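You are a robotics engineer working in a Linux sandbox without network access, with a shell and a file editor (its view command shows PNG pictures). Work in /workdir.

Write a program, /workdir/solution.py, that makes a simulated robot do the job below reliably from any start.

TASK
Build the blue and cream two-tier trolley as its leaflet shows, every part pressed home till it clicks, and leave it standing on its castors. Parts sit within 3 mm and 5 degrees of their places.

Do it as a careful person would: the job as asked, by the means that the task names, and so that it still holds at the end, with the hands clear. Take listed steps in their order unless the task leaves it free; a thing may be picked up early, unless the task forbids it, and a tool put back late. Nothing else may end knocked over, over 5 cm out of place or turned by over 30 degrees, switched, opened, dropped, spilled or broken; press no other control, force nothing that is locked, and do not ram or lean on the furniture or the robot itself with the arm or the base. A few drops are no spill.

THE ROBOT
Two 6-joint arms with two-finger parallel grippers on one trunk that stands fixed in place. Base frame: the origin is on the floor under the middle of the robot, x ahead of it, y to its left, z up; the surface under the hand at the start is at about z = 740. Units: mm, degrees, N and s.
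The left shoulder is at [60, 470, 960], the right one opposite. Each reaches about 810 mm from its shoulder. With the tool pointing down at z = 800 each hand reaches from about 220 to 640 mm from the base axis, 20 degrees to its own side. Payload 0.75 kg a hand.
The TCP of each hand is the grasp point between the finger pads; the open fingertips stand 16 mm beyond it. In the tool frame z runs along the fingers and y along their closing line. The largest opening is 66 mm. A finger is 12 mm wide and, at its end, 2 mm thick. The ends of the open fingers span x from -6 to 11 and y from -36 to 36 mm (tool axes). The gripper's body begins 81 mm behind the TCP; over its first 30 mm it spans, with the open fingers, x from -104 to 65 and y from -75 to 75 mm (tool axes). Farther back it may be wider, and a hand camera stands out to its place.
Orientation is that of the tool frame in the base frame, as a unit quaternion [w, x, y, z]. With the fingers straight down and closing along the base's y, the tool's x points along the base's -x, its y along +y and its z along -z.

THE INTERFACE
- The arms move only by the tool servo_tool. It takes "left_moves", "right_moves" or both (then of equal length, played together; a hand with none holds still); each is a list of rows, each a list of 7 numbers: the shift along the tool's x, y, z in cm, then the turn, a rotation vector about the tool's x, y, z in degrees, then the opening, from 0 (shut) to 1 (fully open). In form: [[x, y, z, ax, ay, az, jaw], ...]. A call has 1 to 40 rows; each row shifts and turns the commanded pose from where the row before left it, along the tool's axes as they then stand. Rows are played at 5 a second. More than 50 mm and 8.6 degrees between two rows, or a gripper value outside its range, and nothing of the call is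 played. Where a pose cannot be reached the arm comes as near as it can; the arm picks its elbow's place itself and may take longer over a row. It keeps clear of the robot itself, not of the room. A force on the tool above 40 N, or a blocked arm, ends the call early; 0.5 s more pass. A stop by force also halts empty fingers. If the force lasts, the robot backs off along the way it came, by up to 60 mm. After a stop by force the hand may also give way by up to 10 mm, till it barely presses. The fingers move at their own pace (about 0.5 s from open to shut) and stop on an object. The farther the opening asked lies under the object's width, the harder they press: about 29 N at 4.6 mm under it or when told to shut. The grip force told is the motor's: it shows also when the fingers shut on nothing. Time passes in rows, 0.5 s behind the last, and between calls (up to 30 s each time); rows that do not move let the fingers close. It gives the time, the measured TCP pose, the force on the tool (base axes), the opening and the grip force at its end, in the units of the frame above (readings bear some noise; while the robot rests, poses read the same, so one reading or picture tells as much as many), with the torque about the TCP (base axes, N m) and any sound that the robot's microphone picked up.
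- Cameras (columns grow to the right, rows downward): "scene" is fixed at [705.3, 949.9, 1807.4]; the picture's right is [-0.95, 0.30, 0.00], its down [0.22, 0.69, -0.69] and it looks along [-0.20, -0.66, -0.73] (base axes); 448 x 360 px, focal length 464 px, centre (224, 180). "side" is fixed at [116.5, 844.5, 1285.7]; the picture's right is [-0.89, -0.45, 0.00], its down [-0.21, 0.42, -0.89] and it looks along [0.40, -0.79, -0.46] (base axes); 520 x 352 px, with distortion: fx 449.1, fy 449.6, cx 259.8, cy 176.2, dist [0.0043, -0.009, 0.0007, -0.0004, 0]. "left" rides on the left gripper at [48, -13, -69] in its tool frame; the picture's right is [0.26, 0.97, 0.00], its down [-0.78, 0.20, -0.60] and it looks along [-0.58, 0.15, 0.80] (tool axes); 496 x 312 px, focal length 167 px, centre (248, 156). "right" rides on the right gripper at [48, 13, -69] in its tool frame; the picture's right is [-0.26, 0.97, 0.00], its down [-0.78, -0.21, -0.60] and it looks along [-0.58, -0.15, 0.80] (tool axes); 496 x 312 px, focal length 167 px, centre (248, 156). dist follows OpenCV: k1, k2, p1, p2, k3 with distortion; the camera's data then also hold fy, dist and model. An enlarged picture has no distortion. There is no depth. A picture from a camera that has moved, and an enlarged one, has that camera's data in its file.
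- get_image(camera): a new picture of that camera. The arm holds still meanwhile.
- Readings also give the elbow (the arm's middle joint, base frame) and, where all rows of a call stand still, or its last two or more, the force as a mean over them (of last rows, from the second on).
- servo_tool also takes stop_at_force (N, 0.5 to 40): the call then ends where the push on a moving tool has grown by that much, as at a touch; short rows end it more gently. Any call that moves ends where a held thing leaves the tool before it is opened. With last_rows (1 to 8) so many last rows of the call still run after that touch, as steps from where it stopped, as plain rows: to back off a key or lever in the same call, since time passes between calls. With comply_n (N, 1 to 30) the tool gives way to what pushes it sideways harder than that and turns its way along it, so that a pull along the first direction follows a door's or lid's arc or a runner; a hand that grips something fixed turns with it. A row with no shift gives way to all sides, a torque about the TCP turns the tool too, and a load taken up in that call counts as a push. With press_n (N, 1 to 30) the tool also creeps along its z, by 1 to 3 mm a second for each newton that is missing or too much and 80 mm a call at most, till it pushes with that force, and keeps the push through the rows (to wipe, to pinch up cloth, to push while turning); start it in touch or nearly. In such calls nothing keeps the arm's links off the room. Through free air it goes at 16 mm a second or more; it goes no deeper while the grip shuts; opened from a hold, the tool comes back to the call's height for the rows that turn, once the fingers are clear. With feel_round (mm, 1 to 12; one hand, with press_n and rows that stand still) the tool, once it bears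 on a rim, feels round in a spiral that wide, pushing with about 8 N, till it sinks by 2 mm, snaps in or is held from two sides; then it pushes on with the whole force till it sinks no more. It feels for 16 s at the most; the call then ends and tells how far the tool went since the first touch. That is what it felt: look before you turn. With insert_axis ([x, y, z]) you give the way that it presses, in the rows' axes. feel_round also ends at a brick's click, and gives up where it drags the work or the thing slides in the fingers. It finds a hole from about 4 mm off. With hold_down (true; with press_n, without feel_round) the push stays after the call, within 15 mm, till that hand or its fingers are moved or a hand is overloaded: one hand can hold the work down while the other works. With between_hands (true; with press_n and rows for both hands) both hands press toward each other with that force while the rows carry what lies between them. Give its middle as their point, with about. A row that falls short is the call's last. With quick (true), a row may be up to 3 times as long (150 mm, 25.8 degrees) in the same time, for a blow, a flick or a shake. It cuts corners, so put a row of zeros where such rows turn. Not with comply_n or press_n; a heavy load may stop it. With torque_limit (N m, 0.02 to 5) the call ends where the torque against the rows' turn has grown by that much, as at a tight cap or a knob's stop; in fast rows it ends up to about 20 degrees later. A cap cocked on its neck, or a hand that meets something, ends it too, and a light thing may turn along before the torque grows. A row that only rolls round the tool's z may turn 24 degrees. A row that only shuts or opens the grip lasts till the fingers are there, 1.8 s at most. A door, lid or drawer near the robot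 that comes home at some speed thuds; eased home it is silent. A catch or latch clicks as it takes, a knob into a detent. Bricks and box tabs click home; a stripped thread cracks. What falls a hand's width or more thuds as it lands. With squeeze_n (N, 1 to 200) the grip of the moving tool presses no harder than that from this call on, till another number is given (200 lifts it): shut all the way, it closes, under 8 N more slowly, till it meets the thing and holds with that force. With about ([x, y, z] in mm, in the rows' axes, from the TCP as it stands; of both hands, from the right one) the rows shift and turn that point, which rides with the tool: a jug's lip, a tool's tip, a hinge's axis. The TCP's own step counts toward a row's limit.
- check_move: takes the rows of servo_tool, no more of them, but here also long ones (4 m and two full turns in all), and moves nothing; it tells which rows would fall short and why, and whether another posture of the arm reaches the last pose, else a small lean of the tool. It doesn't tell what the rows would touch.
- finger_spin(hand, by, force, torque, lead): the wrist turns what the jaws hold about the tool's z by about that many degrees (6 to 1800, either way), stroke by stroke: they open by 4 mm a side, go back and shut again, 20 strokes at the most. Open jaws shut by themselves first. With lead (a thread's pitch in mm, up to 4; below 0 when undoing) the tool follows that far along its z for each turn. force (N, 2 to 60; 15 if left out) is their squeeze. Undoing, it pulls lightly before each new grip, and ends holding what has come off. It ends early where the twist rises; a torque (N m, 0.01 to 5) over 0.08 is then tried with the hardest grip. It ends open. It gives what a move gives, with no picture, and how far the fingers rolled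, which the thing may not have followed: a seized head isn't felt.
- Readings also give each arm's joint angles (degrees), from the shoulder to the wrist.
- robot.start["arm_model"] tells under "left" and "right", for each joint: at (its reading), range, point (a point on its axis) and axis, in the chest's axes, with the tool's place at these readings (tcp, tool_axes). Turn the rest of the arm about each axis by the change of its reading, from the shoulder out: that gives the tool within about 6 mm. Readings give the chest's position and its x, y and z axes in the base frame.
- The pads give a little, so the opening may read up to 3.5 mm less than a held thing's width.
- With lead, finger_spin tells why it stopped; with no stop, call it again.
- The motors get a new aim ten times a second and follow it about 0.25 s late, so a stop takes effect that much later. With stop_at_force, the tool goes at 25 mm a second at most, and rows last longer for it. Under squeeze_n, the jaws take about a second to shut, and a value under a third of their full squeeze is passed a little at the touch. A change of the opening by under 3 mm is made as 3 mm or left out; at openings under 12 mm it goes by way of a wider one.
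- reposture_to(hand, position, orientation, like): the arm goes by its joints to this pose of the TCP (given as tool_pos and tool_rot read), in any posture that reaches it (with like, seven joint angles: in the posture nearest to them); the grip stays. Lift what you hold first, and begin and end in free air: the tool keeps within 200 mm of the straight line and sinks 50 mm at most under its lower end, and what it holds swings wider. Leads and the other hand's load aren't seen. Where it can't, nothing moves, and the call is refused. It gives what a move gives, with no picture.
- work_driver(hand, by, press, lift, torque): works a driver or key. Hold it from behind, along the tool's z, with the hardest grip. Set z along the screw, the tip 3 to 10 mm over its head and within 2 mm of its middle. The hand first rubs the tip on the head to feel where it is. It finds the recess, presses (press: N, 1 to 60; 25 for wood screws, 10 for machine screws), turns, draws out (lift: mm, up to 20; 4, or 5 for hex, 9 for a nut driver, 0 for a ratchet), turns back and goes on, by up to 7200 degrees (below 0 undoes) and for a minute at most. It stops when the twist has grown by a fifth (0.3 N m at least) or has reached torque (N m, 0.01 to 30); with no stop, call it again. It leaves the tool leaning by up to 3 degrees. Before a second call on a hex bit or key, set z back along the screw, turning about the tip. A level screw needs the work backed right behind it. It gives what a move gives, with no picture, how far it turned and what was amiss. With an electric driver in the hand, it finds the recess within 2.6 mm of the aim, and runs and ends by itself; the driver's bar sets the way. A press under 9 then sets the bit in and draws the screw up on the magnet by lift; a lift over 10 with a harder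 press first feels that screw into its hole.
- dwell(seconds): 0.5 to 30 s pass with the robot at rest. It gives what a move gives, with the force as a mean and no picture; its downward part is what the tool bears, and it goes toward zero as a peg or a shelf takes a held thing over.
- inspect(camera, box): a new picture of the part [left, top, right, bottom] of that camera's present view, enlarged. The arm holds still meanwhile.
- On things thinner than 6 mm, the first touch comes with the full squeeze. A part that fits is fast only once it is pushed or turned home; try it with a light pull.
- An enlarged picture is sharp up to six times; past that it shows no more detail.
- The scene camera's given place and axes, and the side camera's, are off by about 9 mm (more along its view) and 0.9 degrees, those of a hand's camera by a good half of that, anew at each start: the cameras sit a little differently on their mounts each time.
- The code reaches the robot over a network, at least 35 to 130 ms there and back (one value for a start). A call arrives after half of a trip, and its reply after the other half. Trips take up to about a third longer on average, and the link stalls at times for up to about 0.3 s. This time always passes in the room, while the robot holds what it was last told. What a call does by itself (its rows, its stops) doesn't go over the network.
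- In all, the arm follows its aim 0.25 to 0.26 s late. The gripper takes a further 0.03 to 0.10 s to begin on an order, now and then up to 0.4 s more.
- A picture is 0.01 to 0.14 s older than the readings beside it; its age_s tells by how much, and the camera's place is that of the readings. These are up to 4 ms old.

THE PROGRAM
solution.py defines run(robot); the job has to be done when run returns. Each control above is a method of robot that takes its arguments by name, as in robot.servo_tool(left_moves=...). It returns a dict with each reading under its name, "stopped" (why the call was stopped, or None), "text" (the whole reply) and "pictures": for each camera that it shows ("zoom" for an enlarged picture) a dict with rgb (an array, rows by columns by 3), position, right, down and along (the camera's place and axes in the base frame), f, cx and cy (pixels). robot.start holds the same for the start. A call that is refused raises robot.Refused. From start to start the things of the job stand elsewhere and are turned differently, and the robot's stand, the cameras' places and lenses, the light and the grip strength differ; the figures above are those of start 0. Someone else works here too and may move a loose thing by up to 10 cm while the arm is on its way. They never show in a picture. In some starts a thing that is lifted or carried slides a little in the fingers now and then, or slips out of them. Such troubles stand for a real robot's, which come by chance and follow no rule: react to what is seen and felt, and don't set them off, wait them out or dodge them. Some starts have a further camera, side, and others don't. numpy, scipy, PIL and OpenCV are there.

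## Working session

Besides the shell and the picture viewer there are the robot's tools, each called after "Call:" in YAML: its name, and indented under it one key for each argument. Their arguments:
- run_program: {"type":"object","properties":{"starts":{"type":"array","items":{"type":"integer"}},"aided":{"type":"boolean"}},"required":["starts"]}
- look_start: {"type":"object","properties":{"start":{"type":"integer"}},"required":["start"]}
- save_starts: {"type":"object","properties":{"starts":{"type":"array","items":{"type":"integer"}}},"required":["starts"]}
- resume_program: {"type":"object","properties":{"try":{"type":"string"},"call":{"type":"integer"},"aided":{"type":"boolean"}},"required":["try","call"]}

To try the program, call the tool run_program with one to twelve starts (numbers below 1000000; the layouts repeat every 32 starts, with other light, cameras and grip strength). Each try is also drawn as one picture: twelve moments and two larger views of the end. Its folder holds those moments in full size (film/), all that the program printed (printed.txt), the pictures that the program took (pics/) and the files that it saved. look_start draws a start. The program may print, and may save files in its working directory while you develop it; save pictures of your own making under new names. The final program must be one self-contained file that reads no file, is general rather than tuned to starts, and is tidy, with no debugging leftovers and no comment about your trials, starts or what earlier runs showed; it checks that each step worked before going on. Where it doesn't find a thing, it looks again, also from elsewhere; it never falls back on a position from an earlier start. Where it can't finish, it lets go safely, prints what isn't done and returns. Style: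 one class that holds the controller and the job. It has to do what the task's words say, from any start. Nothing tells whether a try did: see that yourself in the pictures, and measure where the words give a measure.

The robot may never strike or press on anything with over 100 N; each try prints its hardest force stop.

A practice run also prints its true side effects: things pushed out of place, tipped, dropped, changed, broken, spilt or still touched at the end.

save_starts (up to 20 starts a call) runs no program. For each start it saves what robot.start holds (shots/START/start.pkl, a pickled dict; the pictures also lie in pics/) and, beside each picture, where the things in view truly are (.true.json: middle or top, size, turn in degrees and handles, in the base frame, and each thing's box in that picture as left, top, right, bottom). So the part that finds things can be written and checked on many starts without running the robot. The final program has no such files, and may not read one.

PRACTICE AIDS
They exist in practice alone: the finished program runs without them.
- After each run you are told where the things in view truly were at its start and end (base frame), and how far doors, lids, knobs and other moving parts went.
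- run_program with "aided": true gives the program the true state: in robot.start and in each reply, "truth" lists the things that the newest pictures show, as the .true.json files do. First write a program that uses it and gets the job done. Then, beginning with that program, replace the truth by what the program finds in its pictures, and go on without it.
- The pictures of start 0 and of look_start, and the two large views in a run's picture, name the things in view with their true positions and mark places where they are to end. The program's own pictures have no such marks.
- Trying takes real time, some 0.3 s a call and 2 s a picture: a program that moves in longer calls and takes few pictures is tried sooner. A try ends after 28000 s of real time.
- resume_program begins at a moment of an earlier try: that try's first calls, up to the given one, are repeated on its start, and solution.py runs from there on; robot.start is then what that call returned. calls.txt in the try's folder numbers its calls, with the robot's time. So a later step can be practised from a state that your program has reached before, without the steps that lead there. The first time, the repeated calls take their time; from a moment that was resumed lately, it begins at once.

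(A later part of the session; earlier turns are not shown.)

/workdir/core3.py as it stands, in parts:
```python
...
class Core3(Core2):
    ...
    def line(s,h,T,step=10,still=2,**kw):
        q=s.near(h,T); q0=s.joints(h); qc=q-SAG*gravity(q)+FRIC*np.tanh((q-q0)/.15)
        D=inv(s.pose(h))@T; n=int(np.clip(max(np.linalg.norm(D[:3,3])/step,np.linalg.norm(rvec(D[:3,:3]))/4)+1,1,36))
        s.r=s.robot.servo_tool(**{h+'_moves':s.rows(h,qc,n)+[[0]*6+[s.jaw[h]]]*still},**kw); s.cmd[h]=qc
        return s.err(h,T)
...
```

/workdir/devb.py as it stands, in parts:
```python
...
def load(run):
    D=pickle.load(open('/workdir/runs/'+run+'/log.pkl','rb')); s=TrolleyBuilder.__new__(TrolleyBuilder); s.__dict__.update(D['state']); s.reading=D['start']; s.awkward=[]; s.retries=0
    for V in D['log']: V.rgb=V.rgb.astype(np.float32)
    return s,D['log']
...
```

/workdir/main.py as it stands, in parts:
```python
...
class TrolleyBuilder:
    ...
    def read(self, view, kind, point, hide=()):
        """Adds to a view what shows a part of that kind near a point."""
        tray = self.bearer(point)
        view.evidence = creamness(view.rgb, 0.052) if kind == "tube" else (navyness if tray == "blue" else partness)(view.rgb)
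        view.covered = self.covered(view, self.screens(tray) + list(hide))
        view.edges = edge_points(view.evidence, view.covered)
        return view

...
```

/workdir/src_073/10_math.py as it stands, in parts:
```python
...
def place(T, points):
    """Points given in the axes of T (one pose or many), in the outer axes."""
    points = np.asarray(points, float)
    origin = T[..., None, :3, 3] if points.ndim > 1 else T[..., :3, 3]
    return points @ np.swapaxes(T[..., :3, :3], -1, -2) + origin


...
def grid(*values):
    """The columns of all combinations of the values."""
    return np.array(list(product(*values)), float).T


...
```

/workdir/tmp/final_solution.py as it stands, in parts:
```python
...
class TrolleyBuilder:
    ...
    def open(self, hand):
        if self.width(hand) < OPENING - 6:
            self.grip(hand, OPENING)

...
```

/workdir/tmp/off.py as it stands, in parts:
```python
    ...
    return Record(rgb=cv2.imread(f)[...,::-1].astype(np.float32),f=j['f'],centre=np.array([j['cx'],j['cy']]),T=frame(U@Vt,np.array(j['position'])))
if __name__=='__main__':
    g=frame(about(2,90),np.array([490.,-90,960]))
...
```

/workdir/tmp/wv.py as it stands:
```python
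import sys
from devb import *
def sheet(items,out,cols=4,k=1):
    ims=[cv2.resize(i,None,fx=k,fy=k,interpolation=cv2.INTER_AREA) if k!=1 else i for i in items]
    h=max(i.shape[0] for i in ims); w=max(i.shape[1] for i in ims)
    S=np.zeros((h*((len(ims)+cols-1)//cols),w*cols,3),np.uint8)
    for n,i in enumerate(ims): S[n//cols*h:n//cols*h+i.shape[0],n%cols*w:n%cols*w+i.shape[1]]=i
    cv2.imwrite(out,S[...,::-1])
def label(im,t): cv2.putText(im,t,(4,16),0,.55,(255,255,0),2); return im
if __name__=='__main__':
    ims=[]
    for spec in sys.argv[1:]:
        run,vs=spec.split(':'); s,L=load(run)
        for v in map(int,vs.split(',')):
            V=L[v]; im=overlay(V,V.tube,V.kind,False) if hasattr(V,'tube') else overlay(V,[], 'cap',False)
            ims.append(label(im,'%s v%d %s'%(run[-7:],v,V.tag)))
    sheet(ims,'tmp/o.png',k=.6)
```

```bash
cd /workdir; sed -n 174,275p runs/074_start184/notes.txt | cut -c1-150; cat tmp/pl.py; sed -n 1000,1030p runs/074_start184/calls.txt | tr '\n' ';'
```

```text
[765 t1046 v136] took wall [1.6]
[772 t1063 v137] tray blue 122 [513.55   0.11 777.84] [-0. -0.  1.] 90.8
[772 t1063 v137] MARK turning over 4
[775 t1065 v138] tray blue 124 [513.62   0.04 777.8 ] [-0.  0.  1.] 90.77
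[785 t1074 v141] tube fit 0.77 0.26 [572.79 245.19 762.22] [-3.21 -0.81  0.22] -0.08
[785 t1074 v141] grasps [572.79 245.19 762.22] left [('left', 'tube', 10)]
[789 t1078 v142] last look tube 0.85 0.76 10.07 [-26.71  47.27  79.41  29.85  30.57 -46.32]
[792 t1084 v142] took tube [10.8]
[792 t1084 v142] lift [7, 6, 7]
[793 t1086 v142] meet [380.   0. 910.] [0.71 0.   0.71] 18.23 [-40.79  41.18  96.04  28.88 -70.28 -66.98]
[793 t1086 v142] REFUSED reposture_to it found no way there; nothing moved [ 41.08  23.26   0.    92.61 -33.35 -53.75  77.58]
[800 t1100 v142] taker 15.48 [ 40.83  31.63  76.49  51.78  49.21 -24.89] [-0.15 -0.23  0.48]
[801 t1101 v142] handed 6.4 [ 0.29  5.2  -1.45] [-0.29  0.03  0.12]
[804 t1109 v142] insert tube 3 18 13.47 [ 22.45  42.33  85.32 -86.4  -33.7   65.63]
[804 t1109 v142] REFUSED reposture_to it found no way there; nothing moved [ 21.1   37.55   0.    99.68 -47.58 -51.5   19.65]
[805 t1110 v142] REFUSED reposture_to it found no way there; nothing moved [ 21.1   37.55   0.    99.68 -47.58 -51.5   19.65]
[810 t1117 v143] tray blue 124 [513.59   0.06 778.01] [-0. -0.  1.] 90.75
[813 t1120 v144] slide 0 [ 0. 16. -0.]
[820 t1127 v146] watch tube 3 0.22 [  8.54   0.   -21.39] [-140.74    6.61  -52.67]
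[820 t1127 v146] TROUBLE the tube isn't where it was in the fingers
[825 t1134 v147] slide 0 [ 0. 32. -0.]
[832 t1143 v149] watch tube 3 0.07 [-23.75  -1.5  -27.74] [-144.86    9.82  -41.21]
[832 t1143 v149] lay [ 491.  -210.   746.2] -20.0 172.75 [25.53 59.01 58.32 21.91 83.56 39.04]
[833 t1144 v149] REFUSED reposture_to it found no way there; nothing moved [25.74 53.22  0.   57.81 22.16 88.3  40.99]
[833 t1144 v149] REFUSED reposture_to it found no way there; nothing moved [ 20.87  34.59   0.    73.74 -15.72  29.62  35.08]
[844 t1163 v150] tray blue 128 [513.6    0.32 777.96] [-0. -0.  1.] 90.83
[848 t1168 v151] tray cream 93 [ 485.42 -340.92  742.72] [ 0. -0.  1.] -13.7
[877 t1199 v159] tube 0.92 [576. 292. 762.] 0
[877 t1199 v159] tube 0.89 [572. 382. 762.] 0
[877 t1199 v159] tube 0.81 [576. 336. 762.] -2
[890 t1215 v163] tray blue 132 [513.9    0.09 777.79] [-0.  0.  1.] 90.79
[900 t1227 v166] tube fit 0.84 0.17 [ 492.45 -207.94  746.2 ] [1.45 2.06 0.  ] -0.04
[900 t1227 v166] grasps [ 492.45 -207.94  746.2 ] right [('right', 'tube', 109)]
[904 t1231 v167] last look tube 0.83 0.65 109.28 [28.6  51.86 68.87 16.45 72.03 41.43]
[911 t1242 v167] took tube [10.8]
[911 t1242 v167] lift [22, 18, 20]
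[912 t1244 v167] insert tube 3 16 11.6 [ 20.73  44.16  90.2  -66.42 -41.63  44.83]
[913 t1246 v167] REFUSED reposture_to it found no way there; nothing moved [ 19.59  43.04   0.    99.13 -43.63 -64.14  13.81]
[918 t1253 v168] tray blue 134 [513.76   0.08 777.99] [-0. -0.  1.] 90.72
[921 t1255 v169] slide 0 [-0. -0.  0.]
[928 t1263 v171] watch tube 3 0.61 [-2.16  1.   -1.34] [168.27  -0.    63.91]
[928 t1263 v171] insert tube 3 4 10.8 [ 20.58  44.71  90.15 -65.46 -42.3   43.76]
[932 t1268 v172] tray blue 134 [513.75   0.15 777.9 ] [-0.  0.  1.] 90.79
[935 t1270 v173] slide 0 [-0. -0. -0.]
[942 t1278 v175] watch tube 3 0.61 [-0.99 -1.    1.22] [ 0.   -1.65 -0.  ]
[944 t1286 v175] hooked [-1.38 -1.67 -7.82] 10.8
[946 t1288 v175] push 9 [0, 0] [-0.63 -0.95  2.  ] [[-2.0, -0.8, 12.4]]
[947 t1288 v175] TEXT ['heard: snap']
[947 t1289 v175] push 14 [0, 0] [-1.16 -1.36  0.78] [[-0.5, -0.2, 17.2]]
[950 t1293 v175] MARK tube 1 5
[955 t1299 v176] tray blue 111 [512.59  -0.94 777.69] [-0.  0.  1.] 89.78
[965 t1311 v179] tube fit 0.8 0.31 [576.75 291.1  762.1 ] [ 0.75 -0.9   0.1 ] 0.02
[965 t1311 v179] grasps [576.75 291.1  762.1 ] left [('left', 'tube', 16)]
[969 t1316 v180] last look tube 0.91 0.79 16.39 [-20.58  47.17  76.05  13.48  40.16 -26.25]
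[974 t1323 v180] took tube [10.8]
[974 t1323 v180] lift [7, 6, 6]
[975 t1326 v180] meet [430.   0. 910.] [0. 0. 1.] 15.5 [-55.19  31.2  107.06  -7.81 -66.61   8.36]
[975 t1326 v180] REFUSED reposture_to it found no way there; nothing moved [ 55.44  22.89   0.   106.08   8.52 -59.89 -10.15]
[975 t1326 v180] REFUSED reposture_to it found no way there; nothing moved [ 43.45  27.57   0.    96.67   1.44 -23.11   1.96]
[991 t1350 v180] taker 14.54 [ 36.43  36.65  70.6   65.48  61.94 -96.09] [1.35 0.82 1.47]
[992 t1351 v180] handed 6.8 [2.31 4.52 1.01] [-0.1   0.33  1.65]
[996 t1360 v180] insert tube 2 17 11.74 [ 40.13  21.8  126.78  -8.4  -30.75   5.58]
[996 t1360 v180] REFUSED reposture_to it found no way there; nothing moved [ 34.34   8.03   0.   133.66   3.29 -41.34 -14.05]
[997 t1361 v180] REFUSED reposture_to it found no way there; nothing moved [ 34.34   8.03   0.   133.66   3.29 -41.34 -14.05]
[997 t1361 v180] REFUSED reposture_to it found no way there; nothing moved [ 34.72  14.18   0.   119.21  17.68 -17.77 -33.09]
[1004 t1370 v181] tray blue 129 [505.34 -76.39 777.55] [-0. -0.  1.] 83.84
[1004 t1370 v181] TROUBLE the trolley has rolled away
[1010 t1379 v182] slide 0 [-0. 40. -0.]
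[1017 t1386 v184] watch tube 3 0.04 [-24.89   0.   -35.05] [-148.53   13.24  -27.76]
[1017 t1386 v184] lay [ 341.  -140.   746.2] 100.0 189.09 [ 57.1   46.76  83.61 -19.67  71.6  -33.15]
[1018 t1389 v184] REFUSED reposture_to it found no way there; nothing moved [ 57.8   28.37   0.   107.28 -20.53  66.07 -30.65]
[1024 t1397 v184] TEXT ['heard: thud']
[1025 t1398 v184] TEXT ['heard: thud']
[1029 t1406 v185] tray blue 126 [505.07 -75.77 777.44] [-0. -0.  1.] 84.03
[1033 t1410 v186] tray cream 92 [ 486.09 -341.26  742.51] [-0. -0.  1.] -13.76
[1062 t1441 v194] tube 0.94 [578. 382. 762.] -2
[1062 t1441 v194] tube 0.93 [576. 338. 762.] -2
[1062 t1441 v194] tube 0.89 [ 340.  -144.   746.2] -82
[1075 t1457 v198] tray blue 134 [505.26 -76.14 777.69] [-0. -0.  1.] 84.06
[1076 t1459 v198] roll to [505.27 -76.13 775.1 ] [510.    0.  775.1] 12.86
[1084 t1471 v198] took wall [1.6]
[1090 t1482 v199] tray blue 124 [510.49   0.28 777.68] [-0. -0.  1.] 89.96
[1101 t1494 v202] tube fit 0.83 0.21 [ 337.63 -140.8   746.21] [-3.37 -0.8   0.01] -0.06
[1101 t1494 v202] grasps [ 337.63 -140.8   746.21] right [('left', 'tube', 184), ('right', 'tube', 106)]
[1105 t1499 v203] last look tube 0.77 0.02 106.24 [ 56.66  45.67  85.37 -19.29  71.71 -31.72]
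[1112 t1509 v203] took tube [10.8]
[1112 t1509 v203] lift [26, 22, 24]
[1113 t1512 v203] insert tube 2 16 11.06 [ 32.39  23.11 125.02 -46.32 -34.61  26.83]
[1113 t1512 v203] REFUSED reposture_to it found no way there; nothing moved [ 48.56  -1.97   0.   124.12  -3.26 -29.93  -1.21]
[1119 t1521 v204] tray blue 129 [510.61  -0.4  777.78] [-0. -0.  1.] 89.82
[1122 t1524 v205] slide 0 [-0.  2. -0.]
[1129 t1531 v207] watch tube 3 0.45 [ 1.91  1.   -1.22] [155.64  -0.    90.42]
[1129 t1531 v207] insert tube 2 4 10.36 [ 31.88  23.73 125.75 -44.06 -37.59  24.16]
[1133 t1536 v208] tray blue 127 [510.6   -0.4  777.92] [-0. -0.  1.] 89.81
[1136 t1538 v209] slide 0 [-0.  0.  0.]
[1143 t1546 v211] watch tube 3 0.52 [-0.92 -1.    0.63] [ 0. -0.  0.]
[1146 t1554 v211] hooked [ 0.09 -1.59 -5.92] 10.8
[1148 t1555 v211] TEXT ['heard: snap']
[1148 t1556 v211] push 9 [0, 0] [-1.93 -0.52  1.6 ] [[-1.6, 0.2, 14.8]]
[1151 t1560 v211] MARK tube 2 6
[1156 t1567 v212] tray blue 112 [508.94  -3.81 777.59] [-0.01  0.    1.  ] 89.6
[1166 t1579 v215] tube fit 0.81 0.33 [576.51 336.51 762.15] [ 0.51 -1.49  0.15] -0.02
import sys
from devb import *
run,a,b=sys.argv[1],int(sys.argv[2]),int(sys.argv[3])
D=pickle.load(open('runs/'+run+'/log.pkl','rb')); s,L=load(run)
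for n,tag,h,q0,c0,cs,q1,sense in D['plays']:
    if a<=n<=b:
        exp=q0+(cs[-1]-command_for(q1,sense))-(c0-command_for(q0,sense)) if c0 is not None else q0
        T=s.forward(h,q1)
        print(n,tag,h[0],len(cs),'tip',place(T,PAD).round(1),'q',q1.round(1),'resid',(cs[-1]-command_for(q1,sense)).round(2))
1000 1365.0 s reposture_to;1001 1366.2 s reposture_to;1002 1368.6 s reposture_to;1003 1369.6 s dwell;1004 1369.7 s get_image;1005 1371.2 s servo_tool;1006 1373.5 s servo_tool;1007 1375.8 s reposture_to;1008 1377.7 s reposture_to;1009 1378.7 s dwell;1010 1378.8 s get_image;1011 1380.3 s reposture_to;1012 1381.4 s dwell;1013 1381.4 s inspect;1014 1383.7 s reposture_to;1015 1384.7 s dwell;1016 1384.8 s inspect;1017 1386.5 s reposture_to;1018 1388.6 s reposture_to;1019 1390.2 s reposture_to;1020 1391.8 s reposture_to;1021 1393.0 s reposture_to;1022 1395.2 s servo_tool;1023 1397.2 s servo_tool;1024 1398.3 s servo_tool;1025 1400.4 s servo_tool;1026 1402.5 s reposture_to;1027 1404.4 s reposture_to;1028 1405.5 s dwell;1029 1405.5 s get_image;1030 1407.5 s reposture_to;
```

```bash
cd /workdir; python3 - <<'E'
import re,glob,numpy as np
out=[];allw=[]
for f in sorted(glob.glob('runs/0[67]*/notes.txt')):
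    if int(f[5:8])<61: continue
    L=open(f).read().split('\n')
    for i,l in enumerate(L):
        m=re.search(r'\] handed ([\d.]+) (.*)',l)
        if m and float(m[1])<15:
            allw.append(float(m[1]))
            if float(m[1])<10.0:
                nx=[x.split('] ',1)[1][:62] for x in L[i+1:i+16] if re.search('slide|watch|TROUBLE|MARK|hooked',x)][:3]
                print(f[5:-10],l[1:6],m[1],m[2][:22],nx)
print(len(allw),np.histogram(allw,[0,5,6,7,8,9,10,10.3,10.6,11,15]))
E
sed -n 1,21p runs/074_start184/notes.txt | cut -c1-200; grep -E "handed|taker" runs/074_start184/notes.txt | cut -c1-150; ./py tmp/wv.py 074_start184:143,144,145,181,182,183
```

```text
065_start87 769 t 9.2 [-0.77 -1.74 -1.91] [- ['slide 0 [0. 3. 0.]', 'watch tube 3 0.33 [ 3.08 -0.   -7.36] [-26.63   4.75 -13.83]', 'slide 0 [-0. 11. -0.]']
068_start174 821 t 5.6 [-0.34 -0.01  0.41] [  ['slide 0 [ -0. -32.  -0.]', 'watch tube 3 0.24 [ 22.87  -0.5  -33.93] [-176.57    0.     34', "TROUBLE the tube isn't where it was in the fingers"]
072_start167 824 t 8.8 [1.03 0.83 0.12] [-0.0 ['slide 0 [0. 6. 0.]', 'watch tube 3 0.34 [ 5.57 -0.   -5.6 ] [26.47  4.1  14.14]', 'slide 0 [ 0.  0. -0.]']
074_start183 764 t 7.7 [-0.35 -3.98 -0.61] [  ['slide 0 [ 0. 12.  0.]', 'watch tube 3 0.39 [  4.73   1.   -14.64] [-27.24   9.83 -12.66', 'slide 0 [ 0. -3.  0.]']
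074_start184 801 t 6.4 [ 0.29  5.2  -1.45] [- ['slide 0 [ 0. 16. -0.]', 'watch tube 3 0.22 [  8.54   0.   -21.39] [-140.74    6.61  -52', "TROUBLE the tube isn't where it was in the fingers"]
074_start184 992 t 6.8 [2.31 4.52 1.01] [-0.1 ['TROUBLE the trolley has rolled away', 'slide 0 [-0. 40. -0.]', 'watch tube 3 0.04 [-24.89   0.   -35.05] [-148.53   13.24  -27']
137 (array([ 0,  1,  2,  1,  1,  1,  0, 66, 65,  0]), array([ 0. ,  5. ,  6. ,  7. ,  8. ,  9. , 10. , 10.3, 10.6, 11. , 15. ]))
[81 t91 v25] cal [10, 12] [5.82 8.5  5.7  6.79 7.5  5.74] 15.91 [550.69   2.71 774.  ]
[111 t123 v34] tray blue 120 [551.43   2.15 774.35] [ 0. -0. -1.] 89.23
[111 t123 v34] leaflet [689.94  74.13 740.  ] -1.46 480.0 24
[114 t129 v35] tray cream 117 [ 485.57 -340.97  743.  ] [ 0. -0.  1.] -13.77
[114 t129 v35] table 306.0 500.0
[114 t129 v35] tube 0.9 [576. 292. 762.] 0
[114 t129 v35] tube 0.88 [576. 246. 762.] 0
[114 t129 v35] tube 0.87 [576. 338. 762.] -2
[114 t129 v35] tube 0.86 [578. 382. 762.] -2
[114 t129 v35] cap strip 0.21 [370. -36. 754.] 90
[114 t129 v35] castor block 0.19 [400. 316. 762.] 90
[114 t129 v35] thing None [ 403.75 -177.83  750.  ] 324 101.09
[114 t129 v35] thing None [ 493.5  -176.32  750.  ] 320 132.79
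[114 t129 v35] thing None [ 657.53 -177.63  750.  ] 388 141.73
[114 t129 v35] thing None [321.35  84.65 750.  ] 332 130.25
[114 t129 v35] thing None [321.93 136.3  750.  ] 948 55.79
[114 t129 v35] thing None [458.99 210.34 750.  ] 1160 84.21
[114 t129 v35] thing None [540.19 434.85 750.  ] 940 59.75
[114 t129 v35] thing None [478.43 453.46 750.  ] 1004 56.59
[114 t129 v35] site [510.    0.  775.1] 170.92
[114 t129 v35] MARK finding the parts 0
[185 t233 v46] taker 8.88 [-34.68  41.85  73.44 -60.94  75.47  20.81] [-0.13 -1.31 -1.14]
[186 t234 v46] handed 29.2 [ 0.43 -0.79 -1.29] [-1.35  0.28 -0.26]
[282 t368 v60] taker 9.06 [ 32.45  39.23  74.34  65.66  62.45 -13.31] [0.11 0.48 0.43]
[283 t369 v60] handed 29.2 [0.45 0.89 0.51] [-0.83 -0.1  -0.11]
[575 t779 v108] taker 28.07 [-34.03  43.05  72.14 -65.56  74.12  37.22] [ 0.06 -0.26  0.09]
[576 t780 v108] handed 30.6 [ 0.79 -0.26 -0.02] [ 0.01 -0.03 -0.22]
[641 t871 v118] taker 33.7 [ 52.76  14.83 122.75 -52.3  -30.98 -36.15] [-0.12 -0.94 -0.35]
[642 t872 v118] handed 30.8 [ 0.26 -0.95 -0.31] [-0.02  0.49  0.11]
[800 t1100 v142] taker 15.48 [ 40.83  31.63  76.49  51.78  49.21 -24.89] [-0.15 -0.23  0.48]
[801 t1101 v142] handed 6.4 [ 0.29  5.2  -1.45] [-0.29  0.03  0.12]
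[991 t1350 v180] taker 14.54 [ 36.43  36.65  70.6   65.48  61.94 -96.09] [1.35 0.82 1.47]
[992 t1351 v180] handed 6.8 [2.31 4.52 1.01] [-0.1   0.33  1.65]
```

View /workdir/tmp/o.png

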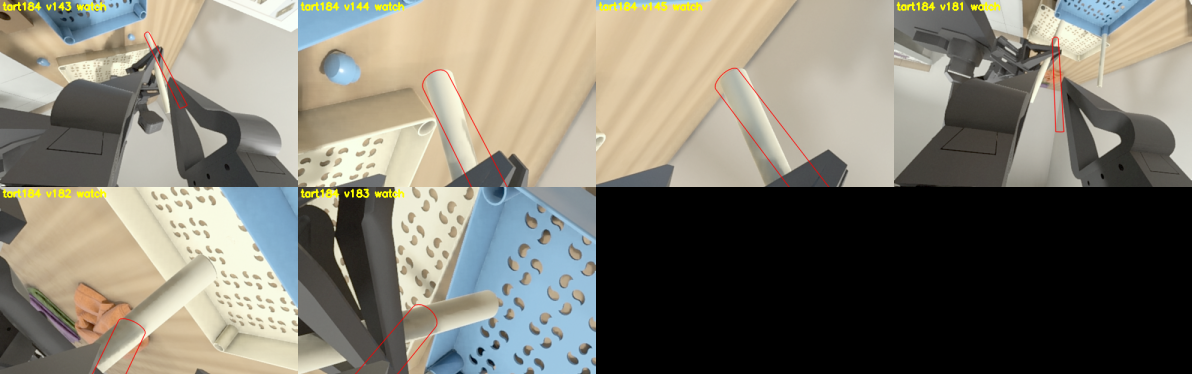

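```bash
cd /workdir; sed -n 68,108p runs/074_start184/notes.txt | grep -E "lay|examine|took" | cut -c1-110; grep -n "def slipped" -A26 src/30_parts.py | cut -c1-150; sed -n 232,245p src/30_parts.py | cut -c1-150; grep -n "def lowering" -A24 src/30_parts.py | cut -c1-150; ./py - <<'E'
from devb import *
s,L=load('074_start184')
for v in (176,184,190,200):
    print(v,[(k,b.T[:3,3].round().tolist()) for k,b in L[v].solids.items() if k.startswith(('cap ','thing','castor ')) or k[0].isdigit()] if hasattr(list(L[v].solids.values())[0],'T') else list(L[v].solids.items())[:1])
E
```

```text
[358 t469 v76] examine cap True 1.82 [ 405.34 -175.24  749.66] [0.52 0.85 0.03] [-0.85  0.52  0.02]
[366 t480 v77] took cap [16.4]
[367 t483 v77] lay [ 341.  -170.   746.2] -20.0 -5.21 [ 47.91  31.98 105.87  -3.12  39.44  70.52]
[383 t505 v80] examine cap True 1.77 [ 657.09 -175.5   749.36] [0.06 1.   0.05] [-0.98  0.07 -0.2 ]
[391 t518 v81] took cap [16.6]
[392 t521 v81] lay [ 581.  -230.   746.2] 140.0 51.46 [  23.19   63.39   41.95    7.8    76.55 -118.89]
[408 t542 v84] examine cap True 1.82 [ 491.81 -174.19  749.87] [-0.73  0.68  0.04] [-0.69 -0.73 -0.07]
[419 t557 v85] took cap [16.4]
[420 t560 v85] lay [ 341.  -210.   746.2] 100.0 105.81 [ 44.14  29.17 111.7    0.05  37.99 -55.6 ]
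[437 t581 v88] examine cap True 1.9 [ 343.71 -162.4   749.8 ] [ 0.99 -0.14 -0.08] [ 0.13  0.99 -0.07]
[446 t590 v91] examine cap True 1.9 [ 340.1  -213.45  749.18] [-0.19  0.98 -0.04] [-0.98 -0.18  0.08]
[455 t605 v92] took lump [22.4]
[456 t608 v92] lay [471.  440.  746.2] -120.0 5.41 [  -7.74   58.54   61.47    9.48  101.81 -154.59]
[473 t632 v95] examine castor True 1.76 [458.01 204.25 752.34] [ 0.62  0.78 -0.02] [ 0.04 -0.01  1.  ]
[484 t649 v96] took disc [30.2]
[485 t652 v96] lay [341.  160.  746.2] 20.0 3.88 [-38.37  40.18  93.43 -18.33  61.56 -44.84]
243:def slipped(view, T, grip):
244-    """How far a tube has slid from T through fingers at the pose grip, and its pose then."""
245-    deeper, pivot = grid((-3, -1.5, 0, 1.5, 3), range(-55, 56))
246-    play, held, found = grip @ frame(about(1, pivot), np.outer(deeper, Z)) @ inv(grip), (inv(T) @ grip)[2, 3], []
247-    for slide in (s for s in range(-180, 181, 10) if 0 < held - s < TUBE_LENGTH):
248-        start = T @ shift(Z * slide)
249-        scores = (contrast(view, start, "tube", play @ start, 1) - 0.2).sum(1)
250-        found.append((scores.max() - abs(slide) / 15, slide, play[scores.argmax()] @ start))
251-    return max(found, key=lambda option: option[0])[1:]
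252-
253-
254-def swivel(views, seat):
255-    """The angle by which a fitted castor is turned from the pose seat."""
256-    angles, play = np.arange(-180, 180, 10), shift(grid(*[(-1, 0, 1)] * 3).T)
257-    scores = [np.hstack([contrast(view, T, "castor", play @ T, 0.7) for view in views]).mean(1).max()
258-              for T in seat @ turn(2, angles)]
259-    return angles[np.argmax(scores + 0.03 * (np.abs(angles) < 25))]
260-
261-
262-def find_rod(points, worth, random):
263-    """The pose of a tube along the line that gathers most worth among the points; or None."""
264-    def gathered(middle, axis):
265-        along = (points - middle) @ axis
266-        return (norm(points - middle) ** 2 - along ** 2 < 8 ** 2) & (np.abs(along) < 0.6 * TUBE_LENGTH)
267-
268-    pairs = points[random.integers(len(points), size=(3000, 2))] if len(points) > 100 else []
269-    lines = [((a + b) / 2, unit(b - a)) for a, b in pairs if 90 < norm(b - a) < TUBE_LENGTH][:200]
    T, ends = poses[score.argmax()], np.arange(30, -30.1, -0.5)
    axis, total = place(T, np.outer(ends, Z))[:, None], -(ends / 25) ** 2
    for view in views:
        across, away, normal = facing(view)
        rim = 6.1 * about(2, np.linspace(30, 150, 9))[:, :2, 0] @ [across, away]
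        normals = unit(np.gradient(project(view, T[:3, 3] + rim), axis=0)) @ [[0, -1], [1, 0]]
        total += np.cumsum(sharpness(view, axis + np.outer([-6.1, 6.1], across), normal, 0.35)[0].mean(1) - FAINT) / 2
        total += 18 * sharpness(view, axis + rim, normals, 0.35)[0].mean(1)
    return T @ shift(Z * ends[total.argmax()]), score.max() + FAINT / 2


def slipped(view, T, grip):
    """How far a tube has slid from T through fingers at the pose grip, and its pose then."""
    deeper, pivot = grid((-3, -1.5, 0, 1.5, 3), range(-55, 56))
424:def lowering(hold, inside):
425-    """Ways, in poses of a held part, that lay it down at the origin, and their costs."""
426-    if hold == "wheel":
427-        pitch = np.arange(-45, 46, 15)
428-        path = np.array([[-30, 0, 70], [-30, 0, 41], [-10, 0, 30], [7, 0, 20], [15, 0, 17.3]])
429-        return shift(path) @ turn(1, pitch)[:, None], pitch ** 2 / 80
430-    if hold in ("lump", "disc"):
431-        return shift(np.add.outer(DROPS, [50, 15, 2.5])[..., None] * Z), 20 * DROPS
432-    lying = about(1, 90) @ about(2, -heading(inside[2, :3]))
433-    turns = {"stem": [about(1, 59), about(1, 75)], "cap": about(1, np.array([90, 80, 100, 65, 115])),
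434-             "tube": [lying], "hood": [about(2, 90) @ about(0, 45), about(2, -90) @ about(0, -45)]}[hold]
435-    turns, extra = [*turns, pointing(0, 0) @ inside[:3, :3]], np.r_[5 * np.arange(len(turns)), 200]
436-    index, drop = grid(range(len(turns)), DROPS).astype(int)
437-    T = frame(np.array(turns)[index]) @ shift(-MIDDLE[KINDS[hold]])
438-    lift = drop - place(T, np.vstack(SHAPES[KINDS[hold]]))[..., 2].min(1)
439-    return shift(np.add.outer(lift, [50, 15, 1.5])[..., None] * Z) @ T[:, None], extra[index] + 20 * drop
440-
441-
442-def near_socket(hand):
443-    """The socket of the upturned tray that lies nearest to a hand."""
444-    return SOCKETS[1 if hand == "left" else 3]
445-
446-
447-def tray_walls(T):
448-    """The four walls of a tray, as solids."""
176 [('cap strip', [370.0, -36.0, 747.0]), ('castor block', [400.0, 316.0, 751.0])]
184 [('cap strip', [370.0, -36.0, 747.0]), ('castor block', [400.0, 316.0, 751.0])]
190 [('cap strip', [370.0, -36.0, 747.0]), ('castor block', [400.0, 316.0, 751.0])]
200 [('cap strip', [370.0, -36.0, 747.0]), ('castor block', [400.0, 316.0, 751.0])]
```

```bash
cd /workdir; grep -n "self.spots" src/*.py | cut -c1-170; grep -n "def find_table" -A26 src/60_survey.py | cut -c1-150; grep -n "def inland" -A6 src/*.py | cut -c1-150; grep -n "^LYING\|^DROPS" src/*.py;  grep -n "def box_distance" -A8 src/10_math.py; cat > tmp/map.py <<'E'
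import sys
from devb import *
def draw(s,solids,extra=(),name='tmp/o.png'):
    im=np.full((700,1500,3),255,np.uint8); P=lambda p:(int(750-p[1]),int(900-p[0]))
    for p in s.spots: cv2.circle(im,P(p),1,(0,160,0),-1)
    for k,b in solids.items():
        T,h=(b.T,b.half) if hasattr(b,'half') else b
        c=place(T,grid((-1,1),(-1,1),(-1,1)).T*h)
        cv2.polylines(im,[cv2.convexHull(np.array([P(p) for p in c],np.int32))],True,(200,0,0),1); cv2.putText(im,str(k),P(T[:3,3]),0,.35,(0,0,0),1)
    for a,b,c in extra: cv2.line(im,P(a),P(b),c,2)
    cv2.imwrite(name,im)
if __name__=='__main__':
    s,L=load(sys.argv[1]); draw(s,L[int(sys.argv[2])].solids)
E
grep -n "^def box(" -A5 src/10_math.py; ./py tmp/map.py 074_start184 183
```

```text
src/50_control.py:19:        self.front, self.left, self.spots = None, None, None  # the table's edges, and places well within them
src/60_survey.py:317:        self.spots = flat(grid(np.arange(self.front + 35, 620, 10), np.arange(-400, self.left - 40, 10)).T, TABLE)
src/70_handle.py:193:        spots = self.spots[norm(self.spots - self.arms[hand].shoulder) < 720]
src/70_handle.py:204:        off_table = cKDTree(self.spots).query(line)[0].max(1) > 40
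310:    def find_table(self, views):
311-        """Finds the table's front and left edges, and keeps places well within them."""
312-        chart = self.chart(views, 0)
313-        wood = cv2.morphologyEx((hues(chart.rgb, 1)[0] > 0.13).astype(np.uint8), cv2.MORPH_OPEN, np.ones((7, 7)))
314-        x, y = chart.points[0, :, 0], chart.points[:, 0, 1]
315-        self.front = np.median(x[wood[np.abs(y) < 300].argmax(1)])
316-        self.left = np.median(y[::-1][wood[::-1, (x > self.front + 10) & (x < self.front + 200)].argmax(0)])
317-        self.spots = flat(grid(np.arange(self.front + 35, 620, 10), np.arange(-400, self.left - 40, 10)).T, TABLE)
318-        self.note("table", self.front, self.left)
319-
320-    def inland(self, points):
321-        """How far points lie within the table's front and left edges."""
322-        return np.minimum(points[..., 0] - self.front, self.left - points[..., 1])
323-
324-    def register(self, kind, point, T=None):
325-        """Puts a loose part on the list and among the solids."""
326-        name = next(name for name in (f"part {i}" for i in range(999)) if name not in self.parts)
327-        self.parts[name] = Record(kind=kind, point=point, T=T)
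328-        size = [44, 44, 104] if kind == "castor" else [24, 24, 40]
329-        self.solids[name] = box(shift(point - 10 * Z), size) if T is None else part_box(kind, T)
330-        return name
331-
332-    def forget(self, name):
333-        del self.parts[name], self.solids[name]
334-
335-    def loose(self, kind):
336-        return [name for name, part in self.parts.items() if part.kind == kind]
src/60_survey.py:320:    def inland(self, points):
src/60_survey.py-321-        """How far points lie within the table's front and left edges."""
src/60_survey.py-322-        return np.minimum(points[..., 0] - self.front, self.left - points[..., 1])
src/60_survey.py-323-
src/60_survey.py-324-    def register(self, kind, point, T=None):
src/60_survey.py-325-        """Puts a loose part on the list and among the solids."""
src/60_survey.py-326-        name = next(name for name in (f"part {i}" for i in range(999)) if name not in self.parts)
src/30_parts.py:336:LYING = {"castor": (25, -31, -15), "cap": (22, 25, 0), "tube": (95, 10, -35)}  # half length; a grip's pitch and place
src/30_parts.py:337:DROPS = np.array([0, 4, 8, 16, 32])  # from how high a part may be let go
112:def box_distance(solid, points):
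113-    d = np.abs((points - solid.T[:3, 3]) @ solid.T[:3, :3]) - solid.half
114-    return norm(np.maximum(d, 0)) + np.minimum(d.max(-1), 0)
115-
116-
117-def fit(residual, x, weights, scales, step=0.02):
118-    """Robust Gauss-Newton fit with a prior that pulls x to zero."""
119-    x, weights = np.array(x, float), np.asarray(weights, float)
120-    for scale in scales:
108:def box(T, size):
109-    return Record(T=T, half=np.array(size, float) / 2)
110-
111-
112-def box_distance(solid, points):
113-    d = np.abs((points - solid.T[:3, 3]) @ solid.T[:3, :3]) - solid.half
```

View /workdir/tmp/o.png

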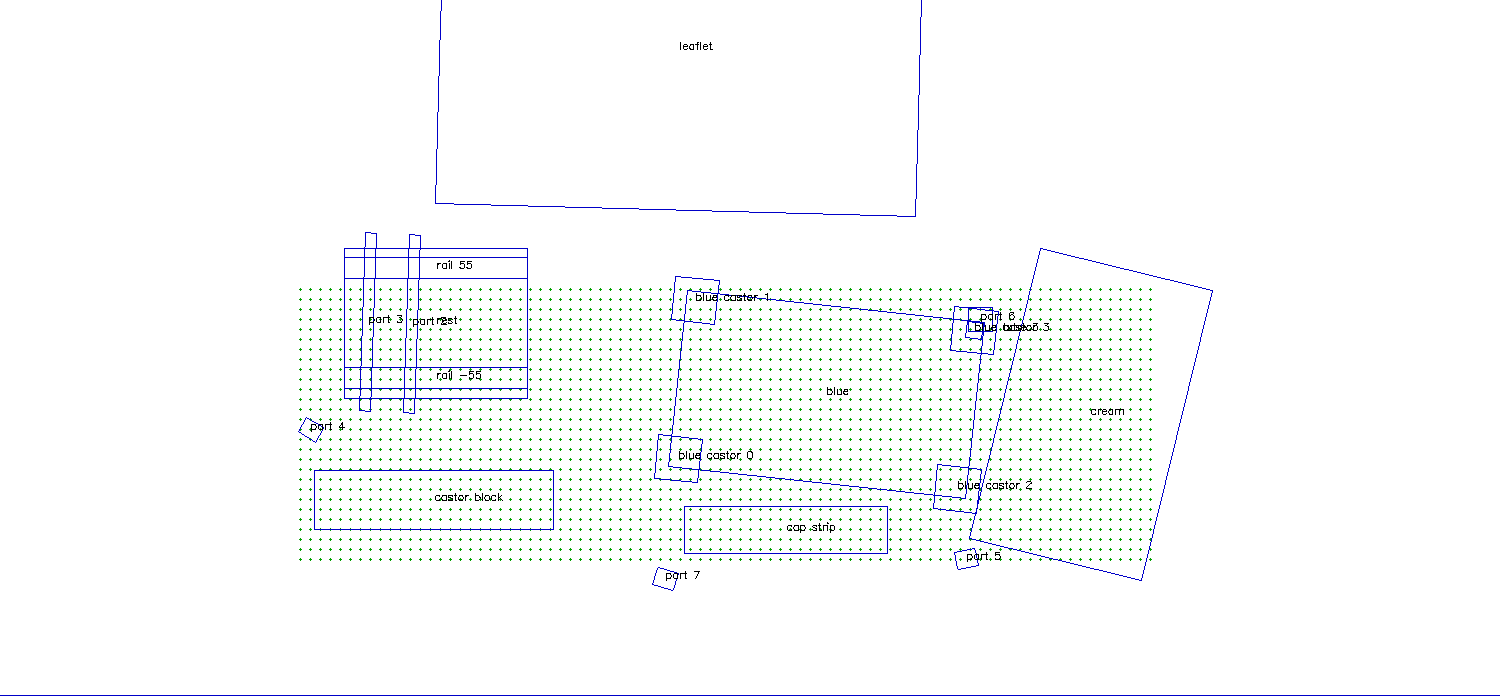

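```bash
cd /workdir; python3 - <<'E'
import re,glob,numpy as np
n=0
for f in sorted(glob.glob('runs/0[67]*/notes.txt')):
    if int(f[5:8])<65: continue
    n+=1
    L=open(f).read().split('\n'); held=None; tr=None
    for i,l in enumerate(L):
        m=re.search(r'\] took (\w+)',l)
        if m: held=m[1]; tr=None
        if 'TROUBLE' in l:
            tr=l.split('TROUBLE')[1][:45]
            if held=='tube' and 'tube' in tr or 'load' in tr: print('   ',f[5:-10],l[1:6],held,tr,[x.split('] ',1)[1][:50] for x in L[i-3:i] if re.search('slide|watch|handed|held up',x)])
        if '] lay ' in l and held=='tube': print(f[5:-10],l[:70],tr,[x[-8:] for x in L[i+1:i+4] if 'heard' in x])
print(n)
E
grep -n "def bearer" -A8 src/60_survey.py; grep -n "def search_trays" -A32 src/60_survey.py | cut -c1-150;  grep -n "def find_tube(" -A22 src/60_survey.py | cut -c1-150; grep -n "def measure_tube" -A26 src/60_survey.py | cut -c1-150
```

```text
    066_start133 949 t wall  the load slipped out of the right hand []
    068_start174 234 t wheel  the load slipped out of the left hand []
    068_start174 840 t tube  the tube isn't where it was in the fingers ['slide 0 [ -0. -32.  -0.]', 'watch tube 3 0.24 [ 22.87  -0.5  -33.93] [-176.57 ']
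068_start174 [852 t1261 v157] lay [ 297.  -290.   746.2] 120.0 159.99 [ 48.63  26.6  the tube isn't where it was in the fingers []
    069_start156 1112  wall  the load slipped out of the right hand []
    069_start157 1471  wall  the load slipped out of the right hand []
    072_start158 879 t tube  the tube slipped or met something ['slide 0 [-0. -1.  0.]', 'watch tube 3 0.42 [ 1.76  0.5  -0.96] [-0.   -0.96']
072_start158 [891 t1262 v159] lay [499.  310.  746.2] -60.0 74.34 [ -26.11   51.4    the tube slipped or met something []
    072_start167 480 t stem  the load slipped out of the right hand []
072_start170 [670 t954 v120] lay [487.  240.  746.2] 20.0 -36.24 [-31.76  40.57  92  the hands can't meet []
072_start171 [799 t1110 v142] lay [515.  400.  746.2] -160.0 89.09 [ -4.83  52.26    the hands can't meet []
    074_start183 512 t stem  the load slipped out of the left hand []
    074_start184 820 t tube  the tube isn't where it was in the fingers ['slide 0 [ 0. 16. -0.]', 'watch tube 3 0.22 [  8.54   0.   -21.39] [-140.74 ']
074_start184 [832 t1143 v149] lay [ 491.  -210.   746.2] -20.0 172.75 [25.53 59.01   the tube isn't where it was in the fingers []
074_start184 [1017 t1386 v184] lay [ 341.  -140.   746.2] 100.0 189.09 [ 57.1   46.  the trolley has rolled away [": thud']", ": thud']"]
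    074_start186 850 t tube  the tube slipped or met something ['slide 0 [-0.  1. -0.]', 'watch tube 3 0.46 [ 2.23 -0.   -0.12] [-0. -0. -0.']
074_start186 [862 t1217 v156] lay [503.  300.  746.2] 60.0 58.71 [-13.88  47.34  82  the tube slipped or met something []
    074_start189 940 t tube  the tube isn't where it was in the fingers ['slide -110 [-0. -0. -0.]', 'watch tube 3 0.24 [90.56 -0.5  34.79] [168.58  -0.']
074_start189 [952 t1349 v164] lay [421.  230.  746.2] -80.0 37.04 [-36.38  41.52  9  the tube isn't where it was in the fingers []
58
113:    def bearer(self, point):
114-        """The name of the tray whose floor is under a point, if any."""
115-        under = [name for name, T in self.trays.items()
116-                 if point[2] > self.ground(name) and (np.abs(place(inv(T), point))[:2] < TRAY[:2] / 2).all()]
117-        return max(under, key=self.ground, default=None)
118-
119-    def screens(self, tray):
120-        """The names of the trolley's solids that may hide what lies on a tray, or on the table."""
121-        return [name for name in self.solids if name.startswith(tray + " ")] if tray else self.trolley()
303:    def search_trays(self):
304-        """Looks for small parts that have fallen into the cream tray or onto the upturned blue one."""
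305-        for name in ["cream"] + ["blue"] * int(self.trays["blue"][2, 2] < 0):
306-            middle = self.trays[name][:3, 3]
307-            self.park(OTHER[self.nearer(middle)])
308-            self.find_blue_things(self.look_round(3, self.nearer(middle), middle, 260, ignore=self.solids), name)
309-
310-    def find_table(self, views):
311-        """Finds the table's front and left edges, and keeps places well within them."""
312-        chart = self.chart(views, 0)
313-        wood = cv2.morphologyEx((hues(chart.rgb, 1)[0] > 0.13).astype(np.uint8), cv2.MORPH_OPEN, np.ones((7, 7)))
314-        x, y = chart.points[0, :, 0], chart.points[:, 0, 1]
315-        self.front = np.median(x[wood[np.abs(y) < 300].argmax(1)])
316-        self.left = np.median(y[::-1][wood[::-1, (x > self.front + 10) & (x < self.front + 200)].argmax(0)])
317-        self.spots = flat(grid(np.arange(self.front + 35, 620, 10), np.arange(-400, self.left - 40, 10)).T, TABLE)
318-        self.note("table", self.front, self.left)
319-
320-    def inland(self, points):
321-        """How far points lie within the table's front and left edges."""
322-        return np.minimum(points[..., 0] - self.front, self.left - points[..., 1])
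323-
324-    def register(self, kind, point, T=None):
325-        """Puts a loose part on the list and among the solids."""
326-        name = next(name for name in (f"part {i}" for i in range(999)) if name not in self.parts)
327-        self.parts[name] = Record(kind=kind, point=point, T=T)
328-        size = [44, 44, 104] if kind == "castor" else [24, 24, 40]
329-        self.solids[name] = box(shift(point - 10 * Z), size) if T is None else part_box(kind, T)
330-        return name
331-
332-    def forget(self, name):
333-        del self.parts[name], self.solids[name]
334-
335-    def loose(self, kind):
494:    def find_tube(self):
495-        """The name of the loose tube that lies nearest to the trolley's site, freshly measured."""
496-        views = []
497-        for again in range(5):
498-            for name in sorted(self.loose("tube"), key=lambda name: norm(self.parts[name].point - self.site[:3, 3])):
499-                if name := self.measure_tube(name):
500-                    return name
501-            views += self.scan(again)
502-            self.list_tubes(self.find_tubes(views) + self.find_stray_tubes(views))
503-        raise LookupError("no further tube is to be found")
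472:    def measure_tube(self, name):
473-        """Looks at a tube from above and from both sides. Its new name on the list, or None if it isn't there."""
474-        part, hand = self.parts[name], self.nearer(self.parts[name].point)
475-        self.park(OTHER[hand])
476-        self.open_hand(hand)
477-        views = [self.look(hand, part.point, 250, direction=Z + aside * part.T[:3, 1], ignore=self.solids)
478-                 for aside in (0.7, 0, -0.7)]
479-        views = [self.read(view, "tube", part.point, ["cream"]) for view in views if view]
480-        self.forget(name)
481-        if not views:
482-            return None
483-        fits = [fit_outline(views, part.T @ shift(Y * aside), "tube", [0.3, 10, 10, 10, 0.1, 1], (5, 3, 2, 1.5))
484-                for aside in (0, -6, 6)]
485-        T = max(fits + [part.T], key=lambda T: agreement(views, T, "tube"))
486-        if agreement(views, T, "tube") < 0.65:
487-            strays = [T for T in self.find_stray_tubes(views) if norm(place(T, MIDDLE["tube"]) - part.point) < 70]
488-            T = max(strays + [T], key=lambda T: agreement(views, T, "tube") - 0.1 * any(T is stray for stray in strays))
489-        self.note("tube fit", agreement(views, T, "tube"), support(views, T, "tube"), place(T, MIDDLE["tube"]), place(T, MIDDLE["tube"]) - part.po
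490-        point, inside = place(T, MIDDLE["tube"]), agreement(views, T, "tube")
491-        on_table = point[0] > self.front
492-        return self.register("tube", point, T) if on_table and inside > max(0.4, 0.6 - support(views, T, "tube")) else None
493-
494-    def find_tube(self):
495-        """The name of the loose tube that lies nearest to the trolley's site, freshly measured."""
496-        views = []
497-        for again in range(5):
498-            for name in sorted(self.loose("tube"), key=lambda name: norm(self.parts[name].point - self.site[:3, 3])):
```

```bash
cd /workdir; awk -F'[][ ]' '$2>=815 && $2<=865' runs/074_start186/notes.txt | cut -c1-150; ./py tmp/pl.py 074_start186 845 852; awk -F'[][ ]' '$2>=850 && $2<=880' runs/072_start158/notes.txt | cut -c1-150;  ./py tmp/pl.py 072_start158 875 881; awk -F'[][ ]' '$2>=905 && $2<=955' runs/074_start189/notes.txt | cut -c1-150; sed -n '/def follow/,/def settle/p' src/50_control.py | cut -c1-150
```

```text
[816 t1157 v145] tray blue 136 [511.18   5.07 777.87] [-0.  0.  1.] 90.41
[826 t1169 v148] tube fit 0.76 0.44 [652.64 374.2  762.27] [-1.36  0.2   0.27] 0.04
[826 t1169 v148] grasps [652.64 374.2  762.27] left [('left', 'tube', 26)]
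[830 t1174 v149] last look tube 0.85 0.82 26.69 [-10.58  52.08  69.29   7.97  28.39 -11.51]
[833 t1180 v149] took tube [10.8]
[833 t1180 v149] lift [7, 6, 7]
[834 t1182 v149] insert tube 1 6 11.18 [-15.98  54.94  60.86 -65.45  64.6  -74.96]
[839 t1190 v150] tray blue 137 [511.03   5.24 777.58] [-0. -0.  1.] 90.43
[842 t1192 v151] slide 0 [-0.  1. -0.]
[849 t1200 v153] watch tube 3 0.46 [ 2.23 -0.   -0.12] [-0. -0. -0.]
[850 t1203 v153] TROUBLE the tube slipped or met something
[855 t1209 v154] slide 0 [-0.  0. -0.]
[862 t1217 v156] watch tube 3 0.42 [ 2.58 -2.   -1.53] [ 0.  1. -0.]
[862 t1217 v156] lay [503.  300.  746.2] 60.0 58.71 [-13.88  47.34  82.03 -30.57  63.94 123.07]
850 glide/settle l 8 tip [575.3 147.7 885.3] q [-14.2  47.4  79.8 -88.6  63.  -34.2] resid [ 0.12  0.03  0.12 -0.22 -0.28  0.4 ]
851 glide/let_go r 2 tip [ 323.1 -399.6 1099.8] q [ 15.2 -25.  105.    0.1  84.8  -0.1] resid [-0.2   0.03 -0.01 -0.1   0.18  0.1 ]
852 glide/free_hands l 8 tip [577.2 147.9 924.3] q [-14.1  43.   79.9 -86.9  62.8 -38.8] resid [ 0.09 -0.19  0.11  0.39 -0.04 -0.11]
[851 t1208 v151] tube fit 0.79 0.4 [619.19 383.35 762.23] [-0.81  1.35  0.23] 0.01
[851 t1208 v151] grasps [619.19 383.35 762.23] left [('left', 'tube', 34)]
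[855 t1212 v152] last look tube 0.84 0.9 34.48 [-12.05  46.6   80.78  20.32  24.56 -27.42]
[862 t1222 v152] took tube [10.9]
[862 t1222 v152] lift [7, 6, 7]
[863 t1225 v152] insert tube 1 7 12.49 [-19.35  48.03  75.07 -75.69  48.61 -68.87]
[868 t1233 v153] tray blue 102 [510.56  -6.98 777.46] [-0.01 -0.    1.  ] 86.89
[871 t1235 v154] slide 0 [-0. -1.  0.]
[878 t1244 v156] watch tube 3 0.42 [ 1.76  0.5  -0.96] [-0.   -0.96 -0.  ]
[879 t1247 v156] TROUBLE the tube slipped or met something
879 glide/settle l 8 tip [587.  131.7 886.6] q [ -18.5   46.3   87.7 -109.3   57.2  -23.2] resid [ 0.01  0.01 -0.14  0.22 -0.13 -0.16]
880 glide/let_go r 2 tip [ 332.1 -396.3 1102.4] q [ 15.1 -25.1 105.1  -0.1  84.8   0.2] resid [-0.12  0.07 -0.14  0.09  0.19 -0.2 ]
881 glide/free_hands l 8 tip [585.9 130.5 925.9] q [ -18.6   41.3   88.1 -106.    55.9  -28.7] resid [ 0.06 -0.14  0.06 -0.18 -0.38  0.21]
[913 t1298 v156] tube fit 0.72 0.34 [524.22 292.06 762.38] [-1.78  0.06  0.38] 0.01
[913 t1298 v156] grasps [524.22 292.06 762.38] left [('left', 'tube', 34)]
[917 t1302 v157] last look tube 0.52 0.33 34.97 [-18.28  52.29  65.84  -9.38  81.97 -17.9 ]
[924 t1313 v157] took tube [10.8]
[924 t1313 v157] lift [7, 6, 6]
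[925 t1316 v157] insert tube 1 9 8.98 [-31.54  37.52 103.7   19.12 -31.91 -16.53]
[930 t1324 v158] tray blue 131 [469.19 -32.5  777.74] [-0. -0.  1.] 89.57
[933 t1326 v159] slide -110 [-0. -0. -0.]
[940 t1334 v161] watch tube 3 0.24 [90.56 -0.5  34.79] [168.58  -0.    63.08]
[940 t1334 v161] TROUBLE the tube isn't where it was in the fingers
[945 t1341 v162] slide 0 [0. 0. 0.]
[952 t1349 v164] watch tube 3 0.59 [ 1.45 -0.5  -1.08] [169.47  -0.    60.67]
[952 t1349 v164] lay [421.  230.  746.2] -80.0 37.04 [-36.38  41.52  91.11  11.52  63.61  32.42]
[953 t1351 v164] REFUSED reposture_to it found no way there; nothing moved [ 36.56  30.02   0.    88.26 -10.32  76.48 -36.06]
    def follow(self, paths, forces=None, point=None, **options):
        """Takes one or both hands through equally long lists of poses. False if the call was stopped.

        With forces, a point of the tool exerts one of them at each pose. Wherever a joint turns round,
        a row of its own first takes up the joint's friction. Poses beyond the reach are drawn in.
        """
        commands = {}
        for hand, poses in paths.items():
            arm, q = self.arms[hand], self.joints(hand)
            if arm.command is None:
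                self.swing(hand, q)
            last, drift = arm.command, np.clip(arm.command - command_for(q, arm.sense), -1.5, 1.5)
            commands[hand] = []
            for i, T in enumerate(inv(arm.base) @ poses):
                wrist = place(T, -HAND * Z)
                T = shift(unit(wrist) * min(REACH - norm(wrist), 0)) @ T
                goal = min((unchain(T, flip) - arm.offsets for flip in (1, -1)), key=lambda g: np.abs(g - q).sum())
                sense = np.where(np.abs(goal - q) > STILL, np.sign(goal - q), arm.sense)
                load = 0 if forces is None else torques(goal + arm.offsets, point, forces[i])
                before, after = command_for(goal, arm.sense, load) + drift, command_for(goal, sense, load) + drift
                commands[hand] += [last + after - before, after]
                last, q, arm.sense = after, goal, sense
        return self.play(commands, **options)

    def glide(self, goals, step=10, **options):
        """Moves one or both hands along straight lines, by about step mm a row."""
        ways = [inv(self.pose(hand)) @ T for hand, T in goals.items()]
        n = int(max(max(norm(T[:3, 3]) / step, norm(rotvec(T[:3, :3])) / 4) for T in ways)) + 1
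        return self.follow({hand: between(self.pose(hand), T, n) for hand, T in goals.items()}, **options)

    def eased(self, hand, T, point, weights):
        """A pose that brings a point of the tool to its place at T, and spares the stiff joints a reversal.

        The weights tell how many mm a degree about each of the tool's axes is worth.
        """
        q = self.joints(hand)
        moves = inv(self.pose(hand)) @ np.r_[self.forward(hand, q + 0.01 * np.eye(6)), [T]]
        effects = np.c_[place(moves, point) - point, rotvec(moves[:, :3, :3]) * weights]
        options = []
        for free in product((1, 0), repeat=3):
            J = effects[:6].T / 0.01 * [*free, 1, 1, 1]
            change = np.linalg.solve(J.T @ J + 0.02 * np.eye(6), J.T @ effects[6])
            turned = (change * self.arms[hand].sense < -STILL)[:3]
            options.append((norm(J @ change - effects[6]) ** 2 + turned @ [0.4, 1.2, 1.2], change))
        return self.forward(hand, q + min(options, key=lambda option: option[0])[1])

    def settle(self, hand, T, point=np.zeros(3), tolerance=0.4, weights=0.6):
```

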